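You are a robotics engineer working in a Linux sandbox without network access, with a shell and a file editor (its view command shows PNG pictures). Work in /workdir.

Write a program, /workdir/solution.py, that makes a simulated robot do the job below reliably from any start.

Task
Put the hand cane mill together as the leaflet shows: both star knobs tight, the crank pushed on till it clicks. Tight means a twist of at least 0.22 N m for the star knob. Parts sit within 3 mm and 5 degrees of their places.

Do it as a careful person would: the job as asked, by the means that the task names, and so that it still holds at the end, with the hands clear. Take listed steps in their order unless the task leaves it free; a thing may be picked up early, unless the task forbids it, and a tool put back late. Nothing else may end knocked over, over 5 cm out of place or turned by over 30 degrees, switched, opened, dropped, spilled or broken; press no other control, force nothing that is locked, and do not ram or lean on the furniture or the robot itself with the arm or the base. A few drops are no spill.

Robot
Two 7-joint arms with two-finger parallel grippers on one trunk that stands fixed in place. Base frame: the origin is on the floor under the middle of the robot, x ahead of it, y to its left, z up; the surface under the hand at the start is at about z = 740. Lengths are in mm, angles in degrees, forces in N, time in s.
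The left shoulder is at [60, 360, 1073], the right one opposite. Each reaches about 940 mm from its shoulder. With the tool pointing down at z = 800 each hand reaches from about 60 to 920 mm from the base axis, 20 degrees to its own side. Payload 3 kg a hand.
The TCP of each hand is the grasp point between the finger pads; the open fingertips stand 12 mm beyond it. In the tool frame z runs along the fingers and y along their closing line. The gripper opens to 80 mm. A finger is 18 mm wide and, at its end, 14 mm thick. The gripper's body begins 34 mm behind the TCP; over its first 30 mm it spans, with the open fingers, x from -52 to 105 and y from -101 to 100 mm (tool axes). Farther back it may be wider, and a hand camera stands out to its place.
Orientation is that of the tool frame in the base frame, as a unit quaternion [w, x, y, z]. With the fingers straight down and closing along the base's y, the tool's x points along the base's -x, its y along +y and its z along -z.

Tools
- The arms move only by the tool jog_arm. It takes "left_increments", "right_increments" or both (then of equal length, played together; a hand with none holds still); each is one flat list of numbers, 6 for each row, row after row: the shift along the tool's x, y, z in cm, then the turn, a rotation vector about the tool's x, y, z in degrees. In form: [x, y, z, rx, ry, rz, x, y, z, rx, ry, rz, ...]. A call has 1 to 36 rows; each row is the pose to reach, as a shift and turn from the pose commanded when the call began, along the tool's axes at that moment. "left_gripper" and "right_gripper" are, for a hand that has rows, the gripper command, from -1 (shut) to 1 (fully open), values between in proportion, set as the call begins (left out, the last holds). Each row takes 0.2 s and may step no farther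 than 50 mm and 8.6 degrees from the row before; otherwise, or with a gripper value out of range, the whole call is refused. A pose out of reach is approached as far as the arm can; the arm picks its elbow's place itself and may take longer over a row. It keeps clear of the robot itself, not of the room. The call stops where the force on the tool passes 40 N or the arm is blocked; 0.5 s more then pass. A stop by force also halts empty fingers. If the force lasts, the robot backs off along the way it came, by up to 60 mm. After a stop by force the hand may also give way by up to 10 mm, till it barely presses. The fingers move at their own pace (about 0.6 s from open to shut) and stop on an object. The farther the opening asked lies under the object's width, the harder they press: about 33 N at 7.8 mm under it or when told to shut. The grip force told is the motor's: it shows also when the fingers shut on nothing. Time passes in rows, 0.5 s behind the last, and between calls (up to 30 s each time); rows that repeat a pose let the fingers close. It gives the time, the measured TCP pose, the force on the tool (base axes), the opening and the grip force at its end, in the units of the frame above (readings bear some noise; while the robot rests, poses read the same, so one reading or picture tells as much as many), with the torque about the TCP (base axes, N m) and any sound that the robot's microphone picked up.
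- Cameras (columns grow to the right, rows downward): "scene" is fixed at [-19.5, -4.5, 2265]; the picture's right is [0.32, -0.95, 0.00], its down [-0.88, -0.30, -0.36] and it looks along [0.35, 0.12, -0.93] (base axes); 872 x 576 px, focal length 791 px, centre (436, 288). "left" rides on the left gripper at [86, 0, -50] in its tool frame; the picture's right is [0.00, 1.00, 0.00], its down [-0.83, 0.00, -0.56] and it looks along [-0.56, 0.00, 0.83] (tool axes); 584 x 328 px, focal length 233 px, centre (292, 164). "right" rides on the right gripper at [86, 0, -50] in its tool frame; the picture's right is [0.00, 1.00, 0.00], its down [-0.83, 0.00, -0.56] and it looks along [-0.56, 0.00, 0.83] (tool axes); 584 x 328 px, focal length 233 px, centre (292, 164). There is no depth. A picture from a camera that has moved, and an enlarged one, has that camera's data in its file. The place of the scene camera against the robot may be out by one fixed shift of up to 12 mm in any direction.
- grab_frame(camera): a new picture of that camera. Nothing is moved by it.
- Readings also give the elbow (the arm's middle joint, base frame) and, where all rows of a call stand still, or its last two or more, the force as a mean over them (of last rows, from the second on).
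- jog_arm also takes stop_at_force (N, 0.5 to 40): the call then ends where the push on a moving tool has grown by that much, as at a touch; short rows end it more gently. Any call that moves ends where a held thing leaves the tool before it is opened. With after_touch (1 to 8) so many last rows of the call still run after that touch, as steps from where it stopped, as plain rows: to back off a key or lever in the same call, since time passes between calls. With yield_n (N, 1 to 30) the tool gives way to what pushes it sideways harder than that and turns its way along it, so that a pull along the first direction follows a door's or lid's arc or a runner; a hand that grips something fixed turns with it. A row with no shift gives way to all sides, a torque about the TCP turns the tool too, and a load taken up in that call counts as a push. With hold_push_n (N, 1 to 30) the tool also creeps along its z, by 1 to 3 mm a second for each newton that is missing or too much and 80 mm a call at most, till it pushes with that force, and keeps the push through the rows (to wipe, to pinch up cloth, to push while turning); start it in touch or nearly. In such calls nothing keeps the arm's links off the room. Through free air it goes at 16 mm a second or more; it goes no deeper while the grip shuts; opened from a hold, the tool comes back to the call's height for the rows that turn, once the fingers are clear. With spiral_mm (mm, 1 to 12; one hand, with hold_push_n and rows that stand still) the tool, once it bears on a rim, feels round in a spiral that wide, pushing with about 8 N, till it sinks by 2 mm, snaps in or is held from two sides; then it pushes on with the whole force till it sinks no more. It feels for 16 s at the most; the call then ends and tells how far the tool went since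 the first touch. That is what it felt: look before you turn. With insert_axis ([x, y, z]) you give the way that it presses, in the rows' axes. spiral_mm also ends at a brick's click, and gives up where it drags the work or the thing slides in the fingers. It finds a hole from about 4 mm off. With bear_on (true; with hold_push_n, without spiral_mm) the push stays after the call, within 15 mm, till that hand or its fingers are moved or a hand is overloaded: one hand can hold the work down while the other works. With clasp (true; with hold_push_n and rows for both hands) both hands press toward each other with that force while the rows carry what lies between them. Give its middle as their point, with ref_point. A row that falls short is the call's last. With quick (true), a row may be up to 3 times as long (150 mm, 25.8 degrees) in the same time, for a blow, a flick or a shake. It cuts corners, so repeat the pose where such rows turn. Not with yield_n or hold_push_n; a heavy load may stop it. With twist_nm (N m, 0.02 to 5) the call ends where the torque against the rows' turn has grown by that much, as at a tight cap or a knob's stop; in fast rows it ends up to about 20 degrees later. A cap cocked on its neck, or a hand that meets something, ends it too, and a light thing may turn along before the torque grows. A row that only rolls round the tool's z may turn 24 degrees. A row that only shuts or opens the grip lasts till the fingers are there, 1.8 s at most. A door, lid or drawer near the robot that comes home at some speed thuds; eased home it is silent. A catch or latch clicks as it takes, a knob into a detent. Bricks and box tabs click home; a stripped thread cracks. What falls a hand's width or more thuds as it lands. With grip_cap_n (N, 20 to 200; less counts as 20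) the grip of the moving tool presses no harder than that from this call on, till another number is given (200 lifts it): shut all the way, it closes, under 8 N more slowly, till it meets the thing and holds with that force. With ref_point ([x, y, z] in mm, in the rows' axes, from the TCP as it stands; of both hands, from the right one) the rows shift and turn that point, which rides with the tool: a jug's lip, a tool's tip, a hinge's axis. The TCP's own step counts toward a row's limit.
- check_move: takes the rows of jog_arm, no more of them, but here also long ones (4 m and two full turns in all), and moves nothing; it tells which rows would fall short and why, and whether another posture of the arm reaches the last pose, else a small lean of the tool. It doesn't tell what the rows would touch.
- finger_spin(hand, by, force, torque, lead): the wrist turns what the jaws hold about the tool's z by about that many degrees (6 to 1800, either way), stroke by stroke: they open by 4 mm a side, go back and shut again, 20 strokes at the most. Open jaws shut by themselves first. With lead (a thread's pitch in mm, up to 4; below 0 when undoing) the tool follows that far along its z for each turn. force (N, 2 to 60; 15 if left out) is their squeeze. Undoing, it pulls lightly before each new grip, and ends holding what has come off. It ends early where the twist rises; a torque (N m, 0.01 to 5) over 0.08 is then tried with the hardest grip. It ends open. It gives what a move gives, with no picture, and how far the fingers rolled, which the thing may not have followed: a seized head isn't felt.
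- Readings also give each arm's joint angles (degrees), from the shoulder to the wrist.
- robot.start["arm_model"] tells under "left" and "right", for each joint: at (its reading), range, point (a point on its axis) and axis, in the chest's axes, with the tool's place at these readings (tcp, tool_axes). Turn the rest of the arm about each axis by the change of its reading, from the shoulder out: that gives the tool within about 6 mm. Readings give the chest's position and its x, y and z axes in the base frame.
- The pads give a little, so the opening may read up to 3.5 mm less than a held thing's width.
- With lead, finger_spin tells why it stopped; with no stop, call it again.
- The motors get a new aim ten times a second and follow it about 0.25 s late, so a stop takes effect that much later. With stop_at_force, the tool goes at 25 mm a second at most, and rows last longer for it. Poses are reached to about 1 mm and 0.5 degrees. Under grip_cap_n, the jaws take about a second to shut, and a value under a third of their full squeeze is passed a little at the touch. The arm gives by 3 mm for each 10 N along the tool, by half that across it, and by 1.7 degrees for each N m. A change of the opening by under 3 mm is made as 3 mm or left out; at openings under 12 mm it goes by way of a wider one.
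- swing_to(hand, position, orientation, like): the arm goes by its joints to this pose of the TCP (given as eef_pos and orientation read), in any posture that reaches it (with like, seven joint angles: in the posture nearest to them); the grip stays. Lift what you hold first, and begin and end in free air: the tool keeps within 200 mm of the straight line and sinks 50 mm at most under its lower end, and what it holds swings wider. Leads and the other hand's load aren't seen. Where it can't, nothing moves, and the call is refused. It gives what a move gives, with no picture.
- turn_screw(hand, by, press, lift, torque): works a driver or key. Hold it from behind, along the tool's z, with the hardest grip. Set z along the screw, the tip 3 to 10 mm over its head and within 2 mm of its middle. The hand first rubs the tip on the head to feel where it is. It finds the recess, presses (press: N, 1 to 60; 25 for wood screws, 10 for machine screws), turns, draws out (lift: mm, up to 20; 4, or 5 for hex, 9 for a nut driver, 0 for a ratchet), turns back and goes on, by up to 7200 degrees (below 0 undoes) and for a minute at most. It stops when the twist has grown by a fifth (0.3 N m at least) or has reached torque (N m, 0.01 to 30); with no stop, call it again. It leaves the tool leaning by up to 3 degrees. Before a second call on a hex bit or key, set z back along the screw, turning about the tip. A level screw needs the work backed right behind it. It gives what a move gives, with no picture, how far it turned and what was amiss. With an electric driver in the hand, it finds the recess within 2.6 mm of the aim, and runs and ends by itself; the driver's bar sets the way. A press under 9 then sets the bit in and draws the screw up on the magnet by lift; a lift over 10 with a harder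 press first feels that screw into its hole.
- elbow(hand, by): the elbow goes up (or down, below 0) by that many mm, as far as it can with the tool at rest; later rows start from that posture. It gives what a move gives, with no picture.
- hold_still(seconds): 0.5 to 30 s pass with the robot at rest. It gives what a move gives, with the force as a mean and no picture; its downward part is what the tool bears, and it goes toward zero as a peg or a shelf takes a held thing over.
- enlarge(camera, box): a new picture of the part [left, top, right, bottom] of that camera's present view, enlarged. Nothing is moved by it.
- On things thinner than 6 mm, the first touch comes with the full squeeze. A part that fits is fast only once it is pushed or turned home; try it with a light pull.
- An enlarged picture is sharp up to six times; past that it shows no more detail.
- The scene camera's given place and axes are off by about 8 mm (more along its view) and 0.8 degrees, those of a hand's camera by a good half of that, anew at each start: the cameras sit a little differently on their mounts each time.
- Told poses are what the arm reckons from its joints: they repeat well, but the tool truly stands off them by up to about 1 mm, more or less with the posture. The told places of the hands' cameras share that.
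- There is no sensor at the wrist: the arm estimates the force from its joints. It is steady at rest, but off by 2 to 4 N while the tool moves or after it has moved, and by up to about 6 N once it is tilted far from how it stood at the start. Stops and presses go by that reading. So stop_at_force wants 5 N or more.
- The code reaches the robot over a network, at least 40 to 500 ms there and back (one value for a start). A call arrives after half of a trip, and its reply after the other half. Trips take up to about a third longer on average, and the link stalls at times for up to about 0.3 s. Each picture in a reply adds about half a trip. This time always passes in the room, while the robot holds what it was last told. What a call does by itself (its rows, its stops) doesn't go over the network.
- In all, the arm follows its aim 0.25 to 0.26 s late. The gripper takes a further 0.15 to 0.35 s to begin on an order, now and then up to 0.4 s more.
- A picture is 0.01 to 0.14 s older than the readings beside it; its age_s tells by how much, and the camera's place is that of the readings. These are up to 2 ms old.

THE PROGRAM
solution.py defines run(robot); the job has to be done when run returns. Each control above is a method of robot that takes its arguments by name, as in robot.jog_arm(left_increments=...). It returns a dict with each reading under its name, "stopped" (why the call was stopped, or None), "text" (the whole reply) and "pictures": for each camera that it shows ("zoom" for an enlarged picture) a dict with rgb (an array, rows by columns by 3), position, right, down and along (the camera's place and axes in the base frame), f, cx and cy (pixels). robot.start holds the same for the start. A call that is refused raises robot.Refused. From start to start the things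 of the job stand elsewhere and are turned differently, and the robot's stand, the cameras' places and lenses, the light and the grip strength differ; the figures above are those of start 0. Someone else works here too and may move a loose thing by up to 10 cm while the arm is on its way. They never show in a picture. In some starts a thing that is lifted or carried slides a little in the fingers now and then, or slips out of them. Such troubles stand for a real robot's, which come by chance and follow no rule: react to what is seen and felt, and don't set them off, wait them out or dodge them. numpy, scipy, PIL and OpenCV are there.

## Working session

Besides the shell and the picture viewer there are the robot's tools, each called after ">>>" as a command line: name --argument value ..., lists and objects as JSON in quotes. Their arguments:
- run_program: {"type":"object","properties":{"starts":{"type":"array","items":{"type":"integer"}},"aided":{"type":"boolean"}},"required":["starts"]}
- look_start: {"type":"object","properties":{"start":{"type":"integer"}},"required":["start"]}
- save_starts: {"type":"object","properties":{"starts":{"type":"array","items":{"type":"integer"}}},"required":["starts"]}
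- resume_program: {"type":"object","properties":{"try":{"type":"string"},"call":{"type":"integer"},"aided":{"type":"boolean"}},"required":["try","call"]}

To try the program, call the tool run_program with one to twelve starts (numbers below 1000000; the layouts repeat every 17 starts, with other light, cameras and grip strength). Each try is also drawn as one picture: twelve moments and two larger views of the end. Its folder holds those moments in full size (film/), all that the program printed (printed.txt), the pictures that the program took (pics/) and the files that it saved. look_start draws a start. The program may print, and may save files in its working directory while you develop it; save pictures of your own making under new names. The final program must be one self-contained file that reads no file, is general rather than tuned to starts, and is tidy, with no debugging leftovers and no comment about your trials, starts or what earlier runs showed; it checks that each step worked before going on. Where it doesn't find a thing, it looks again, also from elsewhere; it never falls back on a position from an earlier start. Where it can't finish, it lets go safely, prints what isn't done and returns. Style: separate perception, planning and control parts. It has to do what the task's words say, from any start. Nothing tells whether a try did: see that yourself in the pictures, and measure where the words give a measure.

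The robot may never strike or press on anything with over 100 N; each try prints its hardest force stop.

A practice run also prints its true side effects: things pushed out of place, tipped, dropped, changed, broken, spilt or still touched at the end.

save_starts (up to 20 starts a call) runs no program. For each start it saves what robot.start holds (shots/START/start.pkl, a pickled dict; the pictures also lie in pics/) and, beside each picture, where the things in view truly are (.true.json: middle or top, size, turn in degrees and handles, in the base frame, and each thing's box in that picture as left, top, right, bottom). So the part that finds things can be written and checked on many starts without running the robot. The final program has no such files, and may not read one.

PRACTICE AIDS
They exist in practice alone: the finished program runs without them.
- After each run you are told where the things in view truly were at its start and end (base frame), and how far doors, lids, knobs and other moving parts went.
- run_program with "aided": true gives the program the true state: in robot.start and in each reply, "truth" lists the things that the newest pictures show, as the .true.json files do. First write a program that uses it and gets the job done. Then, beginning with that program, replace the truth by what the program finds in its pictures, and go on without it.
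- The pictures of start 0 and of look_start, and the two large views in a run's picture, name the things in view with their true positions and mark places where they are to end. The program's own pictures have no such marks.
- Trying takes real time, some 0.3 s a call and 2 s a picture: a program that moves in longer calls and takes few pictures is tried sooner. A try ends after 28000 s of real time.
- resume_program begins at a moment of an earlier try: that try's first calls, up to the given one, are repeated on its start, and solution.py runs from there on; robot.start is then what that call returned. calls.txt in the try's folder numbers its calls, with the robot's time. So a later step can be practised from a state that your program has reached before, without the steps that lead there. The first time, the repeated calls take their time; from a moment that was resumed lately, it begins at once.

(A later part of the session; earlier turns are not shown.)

```bash
cd /workdir; tail -30 runs/045_start5796/log.txt | cut -c1-220; tail -22 runs/045_start53/log.txt | cut -c1-200; diff -r dev/src_v5 src
```

```text
    self.do_step(step)
    ~~~~~~~~~~~~^^^^^^
  File "solution.py", line 2380, in g
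    r=f(*a,**k)
  File "solution.py", line 2271, in do_step
    self.advance(self.open_seats())
    ~~~~~~~~~~~~^^^^^^^^^^^^^^^^^^^
  File "solution.py", line 2241, in advance
    self.account_for(kind)
    ~~~~~~~~~~~~~~~~^^^^^^
  File "solution.py", line 2064, in account_for
    if self.verify(kind):
       ~~~~~~~~~~~^^^^^^
  File "solution.py", line 2056, in verify
    self.examine(thing)
    ~~~~~~~~~~~~^^^^^^^
  File "solution.py", line 2034, in examine
    _, views = self.walk_round(thing)
               ~~~~~~~~~~~~~~~^^^^^^^
  File "solution.py", line 2022, in walk_round
    arm, poses = max(((arm, self.planner.vantages(arm.hand, thing)) for arm in arms), key=lambda pair: len(pair[1]))
                 ~~~^^^^^^^^^^^^^^^^^^^^^^^^^^^^^^^^^^^^^^^^^^^^^^^^^^^^^^^^^^^^^^^^^^^^^^^^^^^^^^^^^^^^^^^^^^^^^^^^
  File "solution.py", line 2022, in <genexpr>
    arm, poses = max(((arm, self.planner.vantages(arm.hand, thing)) for arm in arms), key=lambda pair: len(pair[1]))
                            ~~~~~~~~~~~~~~~~~~~~~^^^^^^^^^^^^^^^^^
  File "solution.py", line 1578, in vantages
    astray = self.scene.missing([COVER, PAN]) + [thing.kind] * thing.doubtful
                                                ~~~~~~~~~~~~~^~~~~~~~~~~~~~~~
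TypeError: can't multiply sequence by non-int of type 'numpy.bool'

    self.account_for(kind)
    ~~~~~~~~~~~~~~~~^^^^^^
  File "solution.py", line 2064, in account_for
    if self.verify(kind):
       ~~~~~~~~~~~^^^^^^
  File "solution.py", line 2056, in verify
    self.examine(thing)
    ~~~~~~~~~~~~^^^^^^^
  File "solution.py", line 2034, in examine
    _, views = self.walk_round(thing)
               ~~~~~~~~~~~~~~~^^^^^^^
  File "solution.py", line 2022, in walk_round
    arm, poses = max(((arm, self.planner.vantages(arm.hand, thing)) for arm in arms), key=lambda pair: len(pair[1]))
                 ~~~^^^^^^^^^^^^^^^^^^^^^^^^^^^^^^^^^^^^^^^^^^^^^^^^^^^^^^^^^^^^^^^^^^^^^^^^^^^^^^^^^^^^^^^^^^^^^^^^
  File "solution.py", line 2022, in <genexpr>
    arm, poses = max(((arm, self.planner.vantages(arm.hand, thing)) for arm in arms), key=lambda pair: len(pair[1]))
                            ~~~~~~~~~~~~~~~~~~~~~^^^^^^^^^^^^^^^^^
  File "solution.py", line 1578, in vantages
    astray = self.scene.missing([COVER, PAN]) + [thing.kind] * thing.doubtful
                                                ~~~~~~~~~~~~~^~~~~~~~~~~~~~~~
TypeError: can't multiply sequence by non-int of type 'numpy.bool'

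diff -r dev/src_v5/10_shapes.py src/10_shapes.py
157,158c157
< COVER = Kind("gear cover", cover_shape(), "yellow", period=360, tilts=(*ON_ITS_SIDES, turn(y=-90), turn(x=-90), DOWN),
<              chance=0.25)
---
> COVER = Kind("gear cover", cover_shape(), "yellow", period=360, tilts=(*ON_ITS_SIDES, turn(y=-90), turn(x=-90), DOWN))
diff -r dev/src_v5/20_view.py src/20_view.py
29c29
<     "yellow": lambda r, y, d: ramp(y - 2 * r, 0.2, 0.45) * ramp(r, 0.08, 0.18),
---
>     "yellow": lambda r, y, d: (0.75 * ramp(y - r, 0.05, 0.15) + 0.25 * ramp(y - 2 * r, 0.2, 0.45)) * ramp(r, 0.11, 0.19),
58c58
<     """A picture with the pose and the clarity of its camera, and the shapes known to stand in its way."""
---
>     """A picture with the pose, clarity and colour cast of its camera, and the shapes known to stand in its way."""
60c60
<     def __init__(self, picture, correction=shift(), clarity=1.0, blockers=()):
---
>     def __init__(self, picture, correction=shift(), clarity=1.0, blockers=(), cast=(0, 0)):
67a68
>         self.cast = np.float32(cast)
117c118
<         return red - green, green - blue, cv2.resize(around, tuple(self.size)) - green
---
>         return red - green - self.cast[0], green - blue - self.cast[1], cv2.resize(around, tuple(self.size)) - green
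diff -r dev/src_v5/35_scene.py src/35_scene.py
47a48
>         self.cast = np.zeros(2)
51c52
<         return View(reply["pictures"][self.name], self.correction, self.clarity, blockers)
---
>         return View(reply["pictures"][self.name], self.correction, self.clarity, blockers, self.cast)
61c62,71
<         return View(reply["pictures"]["zoom"], self.correction, self.clarity, view.blockers)
---
>         return View(reply["pictures"]["zoom"], self.correction, self.clarity, view.blockers, self.cast)
> 
>     def balance(self, views, frame):
>         """Takes out the camera's colour cast: the table round the frame is of a slightly warm grey."""
>         hues = []
>         for view in views:
>             near = np.linalg.norm(view.ground - frame.pose[:3, 3], axis=-1) < 260
>             free = grown(view.silhouette([frame.solid, *view.blockers]), 8) == 0
>             hues.append(np.stack(view.hues[:2], -1)[near & free] + view.cast)
>         self.cast = np.median(np.vstack(hues), axis=0) - (0, 0.05)
64a75
>         self.balance([view], frame)
diff -r dev/src_v5/40_steps.py src/40_steps.py
154c154
<     CRANK: [Grip(side @ shift(0, -7, 8) @ turn(x=21) @ turn(z=-90) @ DOWN, 24) for side in (turn(), DOWN)],
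---
>     CRANK: [Grip(side @ shift(0, -7.5, 9.5) @ turn(x=21) @ turn(z=-90) @ DOWN, 24) for side in (turn(), DOWN)],
diff -r dev/src_v5/45_plan.py src/45_plan.py
127c127
<     """A way up, across and down on which the carried shapes, given in the tool's axes, pass over everything."""
---
>     """A way up, across and gently down on which the carried shapes, given in the tool's axes, pass over everything."""
136c136,137
<             return [way[0], *way, way[-1], goal]
---
>             shares = np.linspace(0, 1, int(apart(way[-1], goal)[0] / 14) + 2)
>             return [way[0], *way, *(blend(way[-1], goal, share) for share in shares)]
263a265,266
>         astray = self.scene.missing([COVER, PAN]) + [thing.kind] * thing.doubtful
>         floor = TABLE + 12 + 143 * (COVER in astray or PAN in astray)
268c271
<                         and HAND_BODY.bottom(tool) > TABLE + 40
---
>                         and HAND_BODY.bottom(tool) > TABLE + 40 and hand_shape(80).bottom(tool) > floor
diff -r dev/src_v5/70_job.py src/70_job.py
92a93
>             arm.camera.balance(views, frame)
167c168,172
<         if arm.feel([stand_off(tool, grip), tool]) > 2 or not arm.grasp(thing, grip):
---
>         arrived = arm.feel([stand_off(tool, grip), tool]) < 2
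>         if arrived and thing.kind is CRANK and transfer.seat:
>             # The fingers go back against the crank's arm, so that their tips stay off the bearing blocks.
>             arm.feel([shift(*-1.5 * thing.pose[:3, 1]) @ arm.pose] * 3)
>         if not (arrived and arm.grasp(thing, grip)):
261,262c266,267
<         for force in (30, 36):
<             arm.slide(home[:3, 3] + 28 * axis, axis, 1.5, force)
---
>         for stride, force in ((1.5, 30), (0.6, 35)):
>             arm.slide(home[:3, 3] + 28 * axis, axis, stride, force)
```

```bash
cd /workdir && cat src/70_job.py
```

```text
# =============================================================================
# Job
# =============================================================================

ATTEMPTS, PATIENCE = 30, 2000.0
TWIST, TIGHT_TWIST = 0.45, 0.3


class Job:
    def __init__(self, robot):
        self.arms = {hand: Arm(robot, hand) for hand in ("left", "right")}
        self.overhead = Camera(robot, "scene") if View(robot.start["pictures"]["scene"]).is_overhead() else None
        self.scene = Scene()
        self.planner = Planner(self.scene, {hand: arm.linkage for hand, arm in self.arms.items()})
        self.filled = {}
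        self.fastened = set()
        self.transfer = None

    @property
    def time(self):
        return max(arm.reply["time"] for arm in self.arms.values())

    def arm_solids(self):
        return [solid for arm in self.arms.values() for solid in arm.solids]

    # Getting about

    def travel(self, arm, goal, opening=None):
        for other in self.arms.values():
            if other is not arm:
                self.park(other)
        if arm.is_at(arm.rest, 20, 10):
            arm.swing(arm.linkage.aloft(goal))
        self.carry(arm, goal, opening)
        arm.raise_elbow()

    def carry(self, arm, goal, opening=None):
        carried = [(hand_shape(round(opening or arm.opening)), np.eye(4))]
        if arm.held:
            carried.append((arm.held.kind.shape, arm.within))
        solids = self.scene.solids(arm.held) + self.scene.strangers
        arm.move(route(arm.linkage, arm.joints, arm.pose, goal, carried, solids), opening=opening)

    def park(self, arm):
        if not arm.is_at(arm.rest, 20, 10):
            self.carry(arm, arm.linkage.aloft(arm.pose))
            arm.swing(arm.rest)

    def park_both(self):
        for arm in self.arms.values():
            self.park(arm)

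    # Finding things

    def overviews(self):
        """Cameras with their views of the whole table: the one overhead, if any, then the hands' from high up."""
        if self.overhead:
            self.park_both()
            yield self.overhead, self.overhead.view(self.arm_solids())
        for arm in sorted(self.arms.values(), key=lambda arm: -arm.camera.clarity):
            self.park_both()
            arm.release(80)
            arm.swing(arm.lookout)
            yield arm.camera, arm.look()[0]

    def prepare(self):
        """Finds the frame, gauges the cameras on it and takes stock of the table."""
        if not any(self.scene.find_frame(camera, overview) and all(map(self.calibrate, self.arms.values()))
                   for camera, overview in self.overviews()):
            raise Setback("the mill's frame is not to be seen")
        self.park_both()
        if self.overhead and not self.overhead.align(self.overhead.view(self.arm_solids()), self.scene.frame):
            self.overhead = None
        for camera, overview in self.overviews():
            if self.scene.take_stock(camera, overview):
                break

    def calibrate(self, arm):
        """Finds the error of a hand's camera by looking at the frame from three sides."""
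        frame, views = self.scene.frame, []
        facing = arm.linkage.bearing(frame.pose)[0]
        for angle, opening in ((-80, 70), (0, 40), (80, 16)):
            self.travel(arm, shift(*frame.pose[:3, 3]) @ turn(z=facing + angle) @ shift(-30, 0, 225) @ DOWN, opening)
            views += arm.look()
        correction, pose = calibrate(views, search(views[1:2], FRAME, frame.pose, 40, 6).pose)
        seen = rated(views, FRAME, pose)
        if seen.convinces:
            arm.camera.correction = correction
            arm.camera.clarity = np.clip(arm.camera.clarity * seen.score / SHARP_MATCH, 0.6, 1)
            frame.pose = pose
            arm.camera.balance(views, frame)
        return seen.convinces

    def walk_round(self, thing):
        """Wide and close views of a hand camera from several sides of where a thing may be, the freest last."""
        arms = sorted(self.arms.values(), key=lambda arm: arm.linkage.bearing(thing.pose)[1] / arm.camera.clarity ** 2)
        arm, poses = max(((arm, self.planner.vantages(arm.hand, thing)) for arm in arms), key=lambda pair: len(pair[1]))
        looks = []
        for pose in reversed(poses):
            with suppress(Setback):
                self.travel(arm, pose, 80)
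                looks.append(arm.look(thing.middle, thing.kind.shape.radius + 25))
        return [look[0] for look in looks], [look[-1] for look in looks]

    def examine(self, thing):
        """Works out how a part lies, given about where it is. Tells whether it is there."""
        homes = [seat.homes(self.scene)[0] for seat in self.open_seats() if seat.kind is thing.kind]
        guesses = [thing.pose, *(home for home in homes if apart(home, thing.pose)[0] < 40)]
        _, views = self.walk_round(thing)
        self.scene.forget(thing)
        return bool(views) and self.scene.identify(views, thing.kind, thing.spot, guesses)

    def hunt(self, kind):
        """Looks for a missing part with the hand cameras, first where it was last and then all over the table."""
        def supposed(spot):
            return Thing(kind, shift(*spot - kind.patch[0]), doubtful=True)

        last = self.scene.last_seen.get(kind, self.scene.frame.middle)[:2]
        grid = itertools.product((450, 720), (-450, -150, 150, 450))
        for place in [last, *sorted(grid, key=lambda point: np.linalg.norm(point - last))]:
            views, _ = self.walk_round(supposed(np.r_[place, TABLE + 20]))
            if views and any(self.examine(supposed(spot)) for spot in self.scene.leads(views, kind, place)):
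                return
        self.scene.mirages.clear()
        raise Setback(f"a {kind.name} is nowhere to be seen")

    def verify(self, kind):
        """Examines the doubtful parts of a kind. Tells whether none of that kind is missing then."""
        for thing in self.scene.loose(kind):
            if thing.doubtful and thing in self.scene.things:
                self.examine(thing)
        return not self.scene.missing([kind])

    def account_for(self, kind):
        """Brings the scene up to date, till it is known how all parts of a kind lie."""
        glance = [(self.overhead, self.overhead.view(self.arm_solids()))] if self.overhead else []
        for camera, overview in itertools.chain(glance, self.overviews()):
            self.scene.refresh(camera, overview)
            if self.verify(kind):
                return
        for _ in self.scene.missing(family_of(kind)):
            if self.scene.missing([kind]):
                self.hunt(kind)

    # Handling parts

    def take(self, arm, transfer):
        """Takes hold of a part; tells whether it lay as the plan took it to."""
        thing, grip, hold = transfer.thing, transfer.grip, transfer.take
        thing.pose = hold.pose
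        self.travel(arm, stand_off(hold.pose @ grip.pose, grip), hold.opening)
        views = arm.look(thing.middle, thing.kind.shape.radius + 12)
        seen = self.scene.inspect(views, thing)
        if not (seen.convinces or seen.score > FAIR_MATCH and in_place(seen.pose, [thing.pose])):
            raise Mislaid(thing, "is no longer as it was")
        if seen.kind is not thing.kind or apart(seen.pose, thing.pose)[1] > 45:
            self.examine(thing)
            return False
        thing.pose = hold.pose = seen.pose
        tool = thing.pose @ grip.pose
        for other in self.scene.things:
            if other.loose and other is not thing and room(hand_shape(hold.opening), tool, [other.solid], 12) < 12:
                self.scene.touch_up(views[:1], other)
        if np.isinf(crowding(hold.opening, tool, grip, self.scene.solids(thing)) + self.planner.strain(arm.hand, tool)):
            return False
        arrived = arm.feel([stand_off(tool, grip), tool]) < 2
        if arrived and thing.kind is CRANK and transfer.seat:
            # The fingers go back against the crank's arm, so that their tips stay off the bearing blocks.
            arm.feel([shift(*-1.5 * thing.pose[:3, 1]) @ arm.pose] * 3)
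        if not (arrived and arm.grasp(thing, grip)):
            arm.release(hold.opening)
            raise Mislaid(thing, "was not where the fingers reached for it")
        return True

    def sight(self, arm):
        """Measures how the held part sits in the fingers. Gives the views, or none if they don't show it."""
        thing = arm.held
        views = arm.look(thing.middle, thing.kind.shape.radius + 8)
        seen = held_pose(views, thing, arm.pose, arm.opening, self.scene.solids(thing))
        if seen.score < FAIR_MATCH:
            return []
        thing.pose, arm.within = seen.pose, inverse(arm.pose) @ seen.pose
        return views

    def put_down(self, arm, grip, hold):
        thing, tool = arm.held, hold.pose @ grip.pose
        self.travel(arm, shift(z=45) @ tool)
        seen = self.sight(arm) and grip.play < ROUGH
        if seen and workable(true := hold.pose @ inverse(arm.within), hold.opening):
            tool = true
        arm.feel([shift(z=30) @ tool, shift(z=-1) @ tool], 3)
        arm.release(hold.opening)
        thing.doubtful = not seen or hold.pose[2, 2] < 0.999 or not in_place(thing.pose, [hold.pose])
        thing.pose = hold.pose
        arm.move([stand_off(tool, grip)], 20)

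    def guide(self, arm, start, end):
        """Moves the held part straight from one pose to another, feeling for the way where it catches."""
        axis = unit((end - start)[:3, 3])
        arm.aim(start, axis)
        for radius in (3, 5, None):
            left = arm.slide(end[:3, 3], axis, 5 if apart(start, end)[0] > 30 else 2.5)
            if left < (3 + PITCH if arm.held.kind is KNOB else 3):
                return
            if radius:
                arm.spiral(axis, radius)
        raise Setback(f"the {arm.held.kind.name} stuck {left:.0f} mm short of where it was to go")

    def bring_home(self, arm, transfer, way_out):
        """Takes the held part from station to station into its seat, and notes the way out."""
        base, seat, thing = self.scene.fitted(transfer.seat.base), transfer.seat, transfer.thing
        place = inverse(base.pose) @ transfer.leave.pose
        arm.lift()
        self.travel(arm, base.pose @ shift(*seat.stations[0]) @ place @ inverse(arm.within))
        for here, there in zip(seat.stations, seat.stations[1:]):
            way_out.insert(0, arm.pose)
            views = self.sight(arm)
            tool, solids = transfer.leave.pose @ inverse(arm.within), self.scene.solids(thing)
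            if not views or np.isinf(release_height(seat, tool, transfer.leave.opening, solids, gap=-0.5)):
                raise Setback(f"the {thing.kind.name} does not sit in the fingers as it should")
            if there is seat.stations[-1] and seat.slide:
                there = (*there[:2], min(release_height(seat, tool, transfer.leave.opening, solids), seat.slide) or -1)
            origin = self.scene.remeasure(views, base)
            self.guide(arm, origin @ shift(*here) @ place, origin @ shift(*there) @ place)

    def centre(self, arm):
        """Moves the held pan or sieve round its play about the frame's middle, and sets it down there.
        That takes the pan off a lug on which it may rest, and the sieve nudges it into the middle."""
        middle = self.scene.remeasure(self.sight(arm) or arm.look(), self.scene.frame) @ PAN_SEAT.pose
        if arm.held.kind is SIEVE:
            self.scene.fitted(PAN).pose = middle
            middle = middle @ self.transfer.seat.pose
        home = min(arm.held.kind.twins(middle), key=lambda twin: apart(twin, arm.held.pose)[1])
        corners = [home @ shift(1.8 * x, 1.5 * y, 1) for x, y in ((1, 1), (-1, 1), (-1, -1), (1, -1))]
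        arm.feel([corner @ inverse(arm.within) for corner in corners for _ in range(3)], force=12)
        arm.aim(home @ shift(z=1), home[:3, 2])
        arm.slide(apply(home, (0, 0, -0.5)), -home[:3, 2], 2)

    def screw_on(self, arm):
        """Spins the held knob down its stud till it is tight."""
        knob = arm.held
        stopped = next(filter(None, (arm.spin(TWIST) for _ in range(5))), "")
        slip = re.search(r"at about ([\d.]+) N m", stopped)
        if not (float(slip[1]) >= TIGHT_TWIST if slip else "torque" in stopped):
            raise Mislaid(knob, "did not come tight")

    def tuck_in(self, arm):
        """Dips one corner of the held cover into its pocket, slides it against the rim and stands the cover up."""
        for side in SIDES * 2:
            views = self.sight(arm)
            if not views:
                break
            home = self.scene.remeasure(views, self.scene.frame) @ self.transfer.seat.pose
            arm.feel([pose @ inverse(arm.within) for pose in tucking(home, side) for _ in range(2)], 2.5, 12)
            if arm.way_left(home[:3, 3], -home[:3, 2]) < 2.2:
                return
            arm.feel([shift(z=12) @ arm.pose])
        raise Setback("the gear cover did not go into its pocket")

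    def push_on(self, arm):
        """Pushes the held crank on till it snaps, then draws the roller back to the middle of its play."""
        home = self.transfer.leave.pose
        axis = home[:3, 1]
        for stride, force in ((1.5, 30), (0.6, 35)):
            arm.slide(home[:3, 3] + 28 * axis, axis, stride, force)
            if arm.heard("snap", "click"):
                arm.feel([shift(*-length * axis) @ arm.pose for length in (2, 2, 3.5, 3.5, 3.5)], force=12)
                if not arm.heard("pop"):
                    return
        raise Setback("the crank did not click")

    def insert(self, arm, transfer):
        """Fits the held part. A knob that already sits on its stud is only turned."""
        seat, thing, way_out = transfer.seat, transfer.thing, []
        try:
            if thing.kind is not KNOB or np.linalg.norm((thing.pose - transfer.leave.pose)[:2, 3]) > 3:
                self.bring_home(arm, transfer, way_out)
            finishes = {PAN: self.centre, SIEVE: self.centre, KNOB: self.screw_on, COVER: self.tuck_in, CRANK: self.push_on}
            if thing.kind in finishes:
                finishes[thing.kind](arm)
                self.fastened.add(seat)
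        except Setback:
            if arm.held and way_out:
                arm.feel(way_out, force=25)
            raise
        arm.release(transfer.leave.opening)
        thing.pose = seat.homes(self.scene)[0]
        rise = max(TABLE + ABOVE_ALL + 25 - arm.pose[2, 3], 40)
        arm.move([arm.pose @ shift(z=-5), arm.pose @ shift(z=-rise)], 15)
        self.check(arm, seat, thing)

    def check(self, arm, seat, thing):
        """Looks whether a part is in its seat, if need be from other sides."""
        for pose in [None, *self.planner.vantages(arm.hand, thing)]:
            if pose is not None:
                self.travel(arm, pose, 80)
            views = arm.look(thing.middle, thing.kind.shape.radius + 8)
            if self.scene.confirm(views, thing, seat.homes(self.scene)):
                return self.fill(seat, thing)
        raise Mislaid(thing, "is not to be seen in its place")

    def fill(self, seat, thing):
        thing.loose, self.filled[seat] = False, thing
        if thing.kind not in (PAN, KNOB, CRANK):
            thing.pose = seat.homes(self.scene)[0]

    # The steps

    def open_seats(self):
        """The empty seats of the first step that is not done."""
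        return next(filter(None, ([seat for seat in step if seat not in self.filled] for step in LEAFLET_STEPS)), [])

    def advance(self, seats):
        """Does the next thing towards filling some seats."""
        kind = seats[0].kind
        self.account_for(kind)
        for seat, thing in itertools.product(seats, self.scene.loose(kind)):
            if any(in_place(twin, seat.homes(self.scene)) for twin in kind.twins(thing.pose)):
                if seat in self.fastened or kind not in (KNOB, CRANK):
                    return self.fill(seat, thing)
        self.transfer = transfer = self.planner.next_transfer(seats)
        arm = self.arms[transfer.hand]
        if transfer.thing.doubtful:
            self.examine(transfer.thing)
        elif not self.take(arm, transfer):
            return
        elif transfer.seat:
            self.insert(arm, transfer)
        else:
            arm.lift()
            self.put_down(arm, transfer.grip, transfer.leave)

    def recover(self):
        """Puts down what a hand still holds, and gets the arms out of the way."""
        for arm in self.arms.values():
            if arm.held:
                self.put_down(arm, self.transfer.grip, self.planner.refuge(self.transfer))
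        self.park_both()

    def do_step(self, step):
        setback, deadline = None, self.time + PATIENCE
        for _ in range(ATTEMPTS):
            try:
                if setback:
                    self.recover()
                self.advance(self.open_seats())
                setback = None
            except Setback as latest:
                setback = latest
                if isinstance(setback, Mislaid):
                    self.scene.forget(setback.thing)
            if all(seat in self.filled for seat in step):
                return
            if self.time > deadline:
                break
        raise setback or Setback(f"the {step[0].kind.name} could not be brought to hand")

    def assemble(self):
        self.prepare()
        while step := self.open_seats():
            self.do_step(step)

    def stand_clear(self):
        """Sets down whatever is still held and takes the hands away."""
        try:
            self.recover()
        except Setback:
            for arm in self.arms.values():
                with suppress(Setback):
                    if arm.held:
                        arm.feel([at_height(arm.pose, TABLE)])
                        arm.release(min(arm.opening + 12, 80))
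                    arm.jog([at_height(arm.pose, TABLE + 340)], 15)


def run(robot):
    job = Job(robot)
    try:
        job.assemble()
    except Setback as setback:
        print(f"Stopped: {setback}.")
    finally:
        job.stand_clear()
        undone = [seat.kind.name for step in LEAFLET_STEPS for seat in step if seat not in job.filled]
        print(f"Not fitted: {', '.join(undone)}." if undone else "The mill is put together.")
```

```bash
cd /workdir && cat src/45_plan.py
```

```text
class Linkage:
    """The joints of one arm."""

    def __init__(self, start, hand):
        model = start["arm_model"][hand]
        chest = pose_from_axes(start["chest position"], start["chest axes"])
        self.zero = np.array(model["at"])
        self.low, self.high = np.transpose(model["range"])
        self.least, self.most = self.low + (6, 6, 6, 27, 6, 6, 6), self.high - 6
        self.points = apply(chest, model["point"])
        self.axes = unit(np.array(model["axis"]) @ chest[:3, :3].T)
        self.tool = chest @ pose_from_axes(model["tcp"], model["tool_axes"])
        self.shoulder = self.points[0]

    def forward(self, joints):
        """The tool's pose, and a point on each joint's axis and its direction."""
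        pose, points, axes = np.eye(4), [], []
        for point, axis, angle in zip(self.points, self.axes, joints - self.zero):
            points.append(apply(pose, point))
            axes.append(pose[:3, :3] @ axis)
            joint = turn(*axis * angle)
            joint[:3, 3] = point - apply(joint, point)
            pose = pose @ joint
        return pose @ self.tool, np.array(points), np.array(axes)

    def bearing(self, pose):
        """Direction and distance of a pose from the shoulder, seen from above."""
        x, y, _ = pose[:3, 3] - self.shoulder
        return np.degrees(np.arctan2(y, x)), np.hypot(x, y)

    def stretch(self, tool):
        return np.linalg.norm(apply(tool, (0, 0, -207)) - self.shoulder)

    def strain(self, goal):
        """The cost of a pose for the arm: high near the ends of its joints, infinite out of reach or at the trunk."""
        joints = self.posture(goal)
        if joints is None or self.bearing(goal)[1] < 220 or self.bearing(np.diag([1, -1, 1, 1]) @ goal)[1] < 270:
            return np.inf
        shares = (2 * joints - self.low - self.high) / (self.high - self.low)
        return 10 * (shares ** 10).sum() + 20 * shares[2] ** 2

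    def posture(self, goal):
        """Joint angles, with the elbow up, that bring the tool to a pose; None if there are none."""
        if self.stretch(goal) > 810:
            return None
        joints = np.array([self.bearing(goal)[0] * self.axes[0, 2], 15, 0, 110, 0, 55, 0])
        roll = heading(inverse(self.forward(joints)[0]) @ goal) * np.sign(self.axes[6] @ self.tool[:3, 2])
        middle = (self.low[6] + self.high[6]) / 2
        joints[6] = (roll - middle + 180) % 360 - 180 + middle
        freedom = np.array([1, 1, 0.3, 1, 1, 1, 1])
        for _ in range(25):
            joints = np.clip(joints, self.least, self.most)
            tool, points, axes = self.forward(joints)
            rotation = cv2.Rodrigues(goal[:3, :3] @ tool[:3, :3].T)[0].ravel()
            error = np.r_[(goal[:3, 3] - tool[:3, 3]) / 300, rotation]
            if np.linalg.norm(error) < 0.005:
                return joints
            jacobian = np.vstack([np.cross(axes, tool[:3, 3] - points).T / 300, axes.T]) * freedom
            step = freedom * (jacobian.T @ np.linalg.solve(jacobian @ jacobian.T + 1e-3 * np.eye(6), error))
            joints = joints + np.degrees(step / max(1, abs(step).max() / 0.5))
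        return None

    def solid(self, joints):
        """A generous shape of the arm."""
        points = self.forward(joints)[1][[0, 3, 5, 6]]
        links = zip([self.shoulder - (0, 0, 330), *points], points)
        return Shape([Piece(np.vstack([a + 115 * BALL, b + 115 * BALL])) for a, b in links]), np.eye(4)

    def wrist_room(self, tool, solids):
        """The least gap between the wrist or the forearm and the table or some solids."""
        _, points, axes = self.forward(self.posture(tool))
        wrist, forearm = points[5], points[3] - points[5]
        balls = wrist + np.array([70 * axes[5], -70 * axes[5], *np.outer((0, 0.2, 0.4), forearm)])
        gaps = [shape.cloud.query(apply(inverse(pose), balls))[0].min() for shape, pose in solids]
        return min([balls[:, 2].min() - TABLE, *gaps]) - 58

    def within_reach(self, pose):
        """A pose, drawn towards the shoulder as far as the stretched arm needs."""
        inward = unit((self.shoulder - pose[:3, 3]) * (1, 1, 0))
        drawn = (shift(*inward * length) @ pose for length in range(0, 200, 5))
        return next((near for near in drawn
                     if self.stretch(near) < 740 or self.posture(shift(*-5 * inward) @ near) is not None), pose)

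    def aloft(self, pose):
        """A pose with the tool straight down, high over a given one and near enough to swing freely."""
        angle, distance = self.bearing(pose)
        place = apply(shift(*self.shoulder[:2]) @ turn(z=angle), (np.clip(distance, 330, 560), 0, TABLE + 340))
        poses = {spin: shift(*place) @ turn(z=heading(pose @ turn(z=90)) - 90 + spin) @ DOWN for spin in (0, -40, 40)}
        return poses[min(poses, key=lambda spin: self.strain(poses[spin]) + abs(spin) / 20)]

    def way_across(self, joints, start, goal):
        """Poses from start to goal on an arc about the shoulder, turning the way that the wrist can."""
        final = self.posture(goal)
        if final is None:
            raise Setback("the place is out of the arm's reach")

        def closing(pose):
            return heading(pose @ turn(z=90))

        postures = np.linspace(joints, final, 9)
        headings = np.unwrap([closing(self.forward(posture)[0]) for posture in postures], period=360)
        spin = closing(goal) - closing(start)
        spin += 360 * np.round((headings[-1] - headings[0] - spin) / 360)
        first, last = (np.array([*self.bearing(pose), pose[2, 3]]) for pose in (start, goal))
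        count = int(max(apart(start, goal)[0] / 36, abs(spin) / 7.5)) + 1
        way = []
        for share in np.linspace(0, 1, count + 1):
            angle, distance, height = first + share * (last - first)
            pose = turn(z=spin * share) @ blend(start, turn(z=-spin) @ goal, share)
            pose[:3, 3] = apply(shift(*self.shoulder[:2]) @ turn(z=angle), (distance, 0, height))
            way.append(pose)
        return way


def at_height(pose, height):
    return shift(z=height - pose[2, 3]) @ pose


def lean(tool):
    """The angle of the tool from straight down."""
    return np.degrees(np.arccos(np.clip(-tool[2, 2], -1, 1)))


def route(linkage, joints, start, goal, carried, solids):
    """A way up, across and gently down on which the carried shapes, given in the tool's axes, pass over everything."""
    def clear(pose):
        return all(room(shape, pose @ within, solids, 20) >= 20 for shape, within in carried)

    across = linkage.way_across(joints, start, goal)
    lowest = max(min(start[2, 3], goal[2, 3]), TABLE + 60 + 4 * max(lean(start), lean(goal)))
    for height in lowest + np.arange(0, 450, 20):
        way = [linkage.within_reach(at_height(pose, max(height, pose[2, 3]))) for pose in across]
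        if all(clear(pose) for pose in way):
            shares = np.linspace(0, 1, int(apart(way[-1], goal)[0] / 14) + 2)
            return [way[0], *way, *(blend(way[-1], goal, share) for share in shares)]
    raise Setback("there is no free way")


TIGHT = 1.5
HOVER = 65.0


def workable(tool, opening):
    """Whether the hand can come down to a pose as far as the table is concerned."""
    return (lean(tool) < 62 and abs(tool[2, 1]) < 0.3
            and HAND_BODY.bottom(tool) > TABLE + 3 and fingers_shape(opening).bottom(tool) > TABLE + 0.8)


def stand_off(tool, grip, distance=HOVER):
    """The pose from which the hand comes to a grip: straight down or, onto a thin wall, along its fingers."""
    return tool @ shift(z=-distance) if grip.width < 3 else shift(z=distance) @ tool


def crowding(opening, tool, grip, solids):
    """The cost of bringing the hand to a pose; infinite where it would touch something."""
    last = [stand_off(tool, grip, distance) for distance in (0, 12, 30, 60)]
    least = 12.0
    for pose in last + [shift(z=height) @ last[-1] for height in (25, 50, 75, 105)]:
        least = room(hand_shape(opening), pose, solids, least) if least >= TIGHT else 0
    return 24 / least if least >= TIGHT else np.inf


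def release_height(seat, tool, opening, solids, gap=TIGHT):
    """How far over a seat the hand has to stop; infinite if that is more than the part may slide."""
    free = (height for height in np.arange(0, seat.slide + 1, 1.5)
            if room(hand_shape(opening), shift(z=height) @ tool, solids, TIGHT) >= gap)
    return next(free, np.inf)


def openings(grip):
    return [round(np.clip(grip.width + spare, 13, 80)) for spare in (14, 7)]


def lets_by(kind, pose, grip):
    """Whether the open hand can come to a grip without touching the part itself."""
    hand, tool = hand_shape(openings(grip)[0]), pose @ grip.pose
    return all(room(hand, stand_off(tool, grip, distance), [(kind.shape, pose)], 2) > 0.5 for distance in (0, 20, 45))


def awkwardness(pose, grip):
    return grip.play + lean(pose @ grip.pose) / 8


def as_it_lies(kind, pose):
    return kind.shape.grounded(shift(*-pose[:3, 3]) @ pose)


def nearest_rest(thing):
    twins = thing.kind.twins(thing.pose)
    return max(thing.kind.rests, key=lambda rest: max(twin[2, :3] @ rest[2, :3] for twin in twins))


def more_upright(thing):
    """The resting poses in which a thing is clearly more upright than it is now."""
    uprightness = max(twin[2, 2] for twin in thing.kind.twins(thing.pose))
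    return [rest for rest in thing.kind.rests if rest[2, 2] > uprightness + (0.01 if uprightness > 0.7 else 0.5)]


def landings(kind, rest, grip):
    """The poses at the table's origin in which a hand with this grip can let go of a part so that it
    settles as in a resting pose, each with the angle by which it has to tip for that."""
    found, most = [], 45 if kind is SIEVE else 18
    for twin in kind.twins(rest):
        tool = twin @ grip.pose
        if abs(tool[2, 1]) < 0.1 and lean(tool) < 62 + most:
            for slant in sorted(range(-most, most + 1, 3), key=abs):
                pose = shift(z=TABLE) @ kind.shape.grounded(tool @ turn(y=slant) @ inverse(grip.pose))
                if workable(pose @ grip.pose, openings(grip)[0]):
                    found.append((pose, abs(slant)))
                    break
    return found


@dataclass
class Hold:
    """A way for the hand to be at a part: the part's pose, the opening of the free fingers, and the cost."""
    pose: np.ndarray
    opening: float
    cost: float


@dataclass
class Transfer:
    """Which hand takes a thing how, and where it lets go: in a seat, or else on the table."""
    thing: Thing
    hand: str
    grip: Grip
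    take: Hold
    leave: Hold
    seat: Seat = None

    @property
    def cost(self):
        return self.take.cost + self.leave.cost


def cheapest(options):
    possible = [option for option in options if option and np.isfinite(option.cost)]
    return min(possible, key=lambda option: option.cost, default=None)


class Planner:
    """Chooses hands, grips and places from what is known of the scene."""

    def __init__(self, scene, linkages):
        self.scene = scene
        self.linkages = linkages
        self.tried = []

    def strain(self, hand, tool, lift=HOVER):
        linkage = self.linkages[hand]
        return sum(linkage.strain(shift(z=height) @ tool) for height in (0, lift))

    def staleness(self, hand, tool):
        """The cost of reaching again for a place from which no part has come away for good."""
        count = sum(other == hand and in_place(tool, [earlier]) for other, earlier in self.tried[-12:])
        return 2 * count if count < 5 else np.inf

    def vantages(self, hand, thing):
        """Up to three poses on different sides from which a hand's camera shows most of a thing, the best first."""
        linkage, solids, rated = self.linkages[hand], self.scene.solids(thing), []
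        facing = shift(*thing.middle) @ turn(z=linkage.bearing(thing.pose)[0])
        astray = self.scene.missing([COVER, PAN]) + [thing.kind] * thing.doubtful
        floor = TABLE + 12 + 143 * (COVER in astray or PAN in astray)
        for angle in range(0, 360, 30):
            for slant, height in itertools.product((0, 25, 45), (110, 170, 230)):
                tool = facing @ turn(y=-slant) @ turn(z=angle) @ shift(56 - 0.6 * height, 0, height) @ DOWN
                if (np.isfinite(strain := self.strain(hand, tool)) and linkage.wrist_room(tool, solids) > 20
                        and HAND_BODY.bottom(tool) > TABLE + 40 and hand_shape(80).bottom(tool) > floor
                        and room(hand_shape(80), tool, self.scene.solids() + self.scene.strangers, 22) >= 22):
                    effort = strain / 100 + height / 2000 + slant / 100
                    rated.append((share_in_sight(apply(tool, (86, 0, -50)), thing, solids) - effort, tool))
                    break
        chosen = []
        for _, tool in sorted(rated, key=lambda entry: -entry[0]):
            if all(apart(tool, other)[1] > 80 for other in chosen):
                chosen.append(tool)
        return chosen[:3]

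    def table_hold(self, hand, poses, grip, solids):
        """The best way to take a grip on a part, or let go of it, at one of some poses."""
        wide, narrow = openings(grip)
        options = []
        for pose in poses:
            tool = pose @ grip.pose
            if (workable(tool, wide) and np.isfinite(strain := self.strain(hand, tool))
                    and self.linkages[hand].wrist_room(tool, solids) > 3):
                cost, opening = crowding(wide, tool, grip, solids), wide
                if cost > 4:
                    cost, opening = min((cost, wide), (crowding(narrow, tool, grip, solids) + 2, narrow))
                doubt = 12 - room(hand_shape(wide), tool, self.scene.strangers)
                cost += strain + doubt / 3 + awkwardness(pose, grip) + self.staleness(hand, tool)
                options.append(Hold(pose, opening, cost))
        return cheapest(options)

    def is_open(self, seat, solids):
        """Whether none of the loose things among some solids lies in a seat or on the way into it."""
        loose = [thing.solid for thing in self.scene.things
                 if thing.loose and any(thing.pose is pose for _, pose in solids)]
        base = self.scene.fitted(seat.base).pose
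        way = np.linspace(seat.stations[0], (0, 0, 0), 10)
        return all(room(seat.kind.shape, base @ shift(*offset) @ seat.pose, loose, 0) > -1 for offset in way)

    def seat_hold(self, hand, seat, grip, solids):
        """The best way to let go of a part in its seat, or as near over it as the hand can get."""
        opening = openings(grip)[1]
        options = []
        for pose in seat.entries(self.scene) * self.is_open(seat, solids):
            tool = pose @ grip.pose
            if lean(tool) < 45 and np.isfinite(strain := self.strain(hand, tool, seat.stations[0][2])):
                options.append(Hold(pose, opening, strain + release_height(seat, tool, opening, solids) / 10))
        return cheapest(options)

    def fitters(self, seat, solids):
        return [hand for hand in self.linkages
                if any(self.seat_hold(hand, seat, grip, solids) for grip in FITTING_GRIPS[seat.kind])]

    def fitting(self, thing, seat, solids):
        """The best way to bring a part from the table to a seat with one grip."""
        options = []
        for hand, grip in itertools.product(self.linkages, FITTING_GRIPS[thing.kind]):
            take = self.table_hold(hand, thing.kind.twins(thing.pose), grip, solids)
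            leave = take and self.seat_hold(hand, seat, grip, solids)
            options.append(leave and Transfer(thing, hand, grip, take, leave, seat))
        return cheapest(options)

    def free_spots(self, thing, hands, most=8):
        """Open places on the table within easy reach of some hands."""
        spots = np.array(list(itertools.product(range(300, 800, 30), range(-600, 630, 30), [TABLE])))
        usable = self.scene.table.clearance(spots) < -max(110, 40 + thing.kind.shape.radius)
        for hand in hands:
            usable &= abs(np.linalg.norm((spots - self.linkages[hand].shoulder)[:, :2], axis=1) - 560) < 170
        spots = spots[usable]
        taken = np.vstack([apply(pose, shape.wires[::3]) for shape, pose in self.scene.solids() + self.scene.strangers])
        free = np.minimum(cKDTree(taken[:, :2]).query(spots[:, :2])[0], 125 + thing.kind.shape.radius / 2)
        merit = free - 0.05 * np.linalg.norm(spots - thing.middle, axis=1)
        return spots[np.argsort(-merit)[:most]]

    def takes(self, thing, rest, grips, solids, most=6):
        """The best few ways for any hand to take a thing so that it can be left in a resting pose."""
        kind, poses = thing.kind, thing.kind.twins(thing.pose)
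        prospects, found = [], []
        for grip in grips:
            usable = [pose for pose in poses if workable(pose @ grip.pose, openings(grip)[0])]
            if usable and (slants := [slant for _, slant in landings(kind, rest, grip)]):
                prospects.append((min(slants) / 3, min(awkwardness(pose, grip) for pose in usable), grip, usable))
        for tipping, effort, grip, usable in sorted(prospects, key=lambda entry: sum(entry[:2])):
            if len(found) >= most and tipping + effort + 3 > found[0][0]:
                break
            if any(lets_by(kind, landing, grip) for landing, _ in landings(kind, rest, grip)):
                usable = [pose for pose in usable if lets_by(kind, pose, grip)]
                for hand in self.linkages:
                    if hold := self.table_hold(hand, usable, grip, solids):
                        found.append((hold.cost + tipping, hold, hand, grip))
                found.sort(key=lambda entry: entry[0])
        return [entry[1:] for entry in found[:most]]

    def leaves(self, thing, rest, hands, grip):
        """Ways for the first of some hands to leave a part in the open, where all of them reach it,
        each with the pose in which it comes to rest there."""
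        kind, solids = thing.kind, self.scene.solids(thing)
        ways = [(landing, slant) for landing, slant in landings(kind, rest, grip) if lets_by(kind, landing, grip)]
        for spot in self.free_spots(thing, hands):
            options = []
            for angle, (landing, slant) in itertools.product(range(0, 360, 30), ways):
                place = shift(*spot[:2]) @ turn(z=angle) @ shift(*-apply(rest, kind.shape.middle)[:2])
                if room(kind.shape, place @ landing, solids, 20) >= 20:
                    if leave := self.table_hold(hands[0], [place @ landing], grip, solids):
                        leave.cost += slant / 3
                        options.append((leave, place @ shift(z=TABLE) @ rest))
            yield from sorted(options, key=lambda option: option[0].cost)[:6]

    def shifts(self, thing, rest, grips, fitters):
        """Ways to move a part into the open, each with the pose in which it comes to rest there."""
        for take, hand, grip in self.takes(thing, rest, grips, self.scene.solids(thing)):
            for leave, settled in self.leaves(thing, rest, [hand] if hand in fitters else [hand, *fitters[:1]], grip):
                yield Transfer(thing, hand, grip, take, leave), settled

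    def refuge(self, transfer):
        """Where to put down a part that did not get to its goal: where it came from, or else in the open."""
        thing, hand, grip, origin = transfer.thing, transfer.hand, transfer.grip, transfer.take.pose
        hold = self.table_hold(hand, [origin], grip, self.scene.solids(thing))
        hold = hold or next(self.leaves(thing, as_it_lies(thing.kind, origin), [hand], grip), [transfer.take])[0]
        self.tried.append((hand, hold.pose @ grip.pose))
        return hold

    def is_handy(self, thing, seat, solids):
        """Whether a part lies so that it is easy to fit, or else to set more upright."""
        kind = thing.kind
        if transfer := self.fitting(thing, seat, solids):
            return transfer.take.cost < 8
        return any(self.takes(thing, rest, MOVING_GRIPS[kind], solids, 1) for rest in more_upright(thing))

    def moving(self, thing, seat=None, roughly=False):
        """A way to put a part down in the open; if a seat is given, so that it is nearer to being fitted."""
        kind, solids = thing.kind, self.scene.solids(thing)
        fitters = self.fitters(seat, solids) if seat else []
        grips = rough_grips(thing) if roughly else FITTING_GRIPS[kind] + MOVING_GRIPS[kind]
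        same = as_it_lies(kind, thing.pose) if roughly else nearest_rest(thing)
        if not seat:
            return next(self.shifts(thing, same, grips, fitters), [None])[0]
        for rest in [same] if roughly else [*more_upright(thing), same]:
            first = None
            for transfer, settled in itertools.islice(self.shifts(thing, rest, grips, fitters), 30 * bool(fitters)):
                if self.is_handy(Thing(kind, settled), seat, solids):
                    return transfer
                first = first or transfer
            if first and rest is not same:
                return first
        return None

    def clearing(self, thing, seat):
        """A way to move the loose part that is most in the hand's way, at a thing or at its seat."""
        seat_free = self.fitters(seat, self.scene.solids(thing))
        if not seat_free and not self.fitters(seat, [other.solid for other in self.scene.things if not other.loose]):
            raise Setback(f"no hand can get at the place of the {thing.kind.name}")
        place = thing.middle if seat_free else seat.entries(self.scene)[0][:3, 3]

        def distance(other):
            return np.linalg.norm((apply(other.pose, other.kind.shape.wires) - place)[:, :2], axis=1).min()

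        others = [other for other in self.scene.things if other.loose and other is not thing and distance(other) < 125]
        others.sort(key=lambda other: distance(other) / (other.middle[2] - TABLE))
        ways = (self.moving(other, roughly=roughly) for roughly in (False, True) for other in others)
        return next(filter(None, ways), None)

    def next_transfer(self, seats):
        """What to do next towards filling some seats of one kind."""
        things = self.scene.loose(seats[0].kind)
        if not things:
            raise Setback(f"no {seats[0].kind.name} is to be seen")
        direct = {(thing, seat): self.fitting(thing, seat, self.scene.solids(thing))
                  for thing in things for seat in seats}

        def cost(pair):
            return direct[pair].cost if direct[pair] else 50

        pairings = [list(zip(some, order))
                    for some in itertools.permutations(things) for order in itertools.permutations(seats)]
        pair = min(min(pairings, key=lambda pairing: sum(map(cost, pairing))), key=cost)
        transfer = direct[pair] or self.moving(*pair) or self.clearing(*pair) or self.moving(*pair, roughly=True)
        if not transfer:
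            raise Mislaid(pair[0], "lies where no hand can get at it")
        self.tried.append((transfer.hand, transfer.take.pose @ transfer.grip.pose))
        return transfer
```

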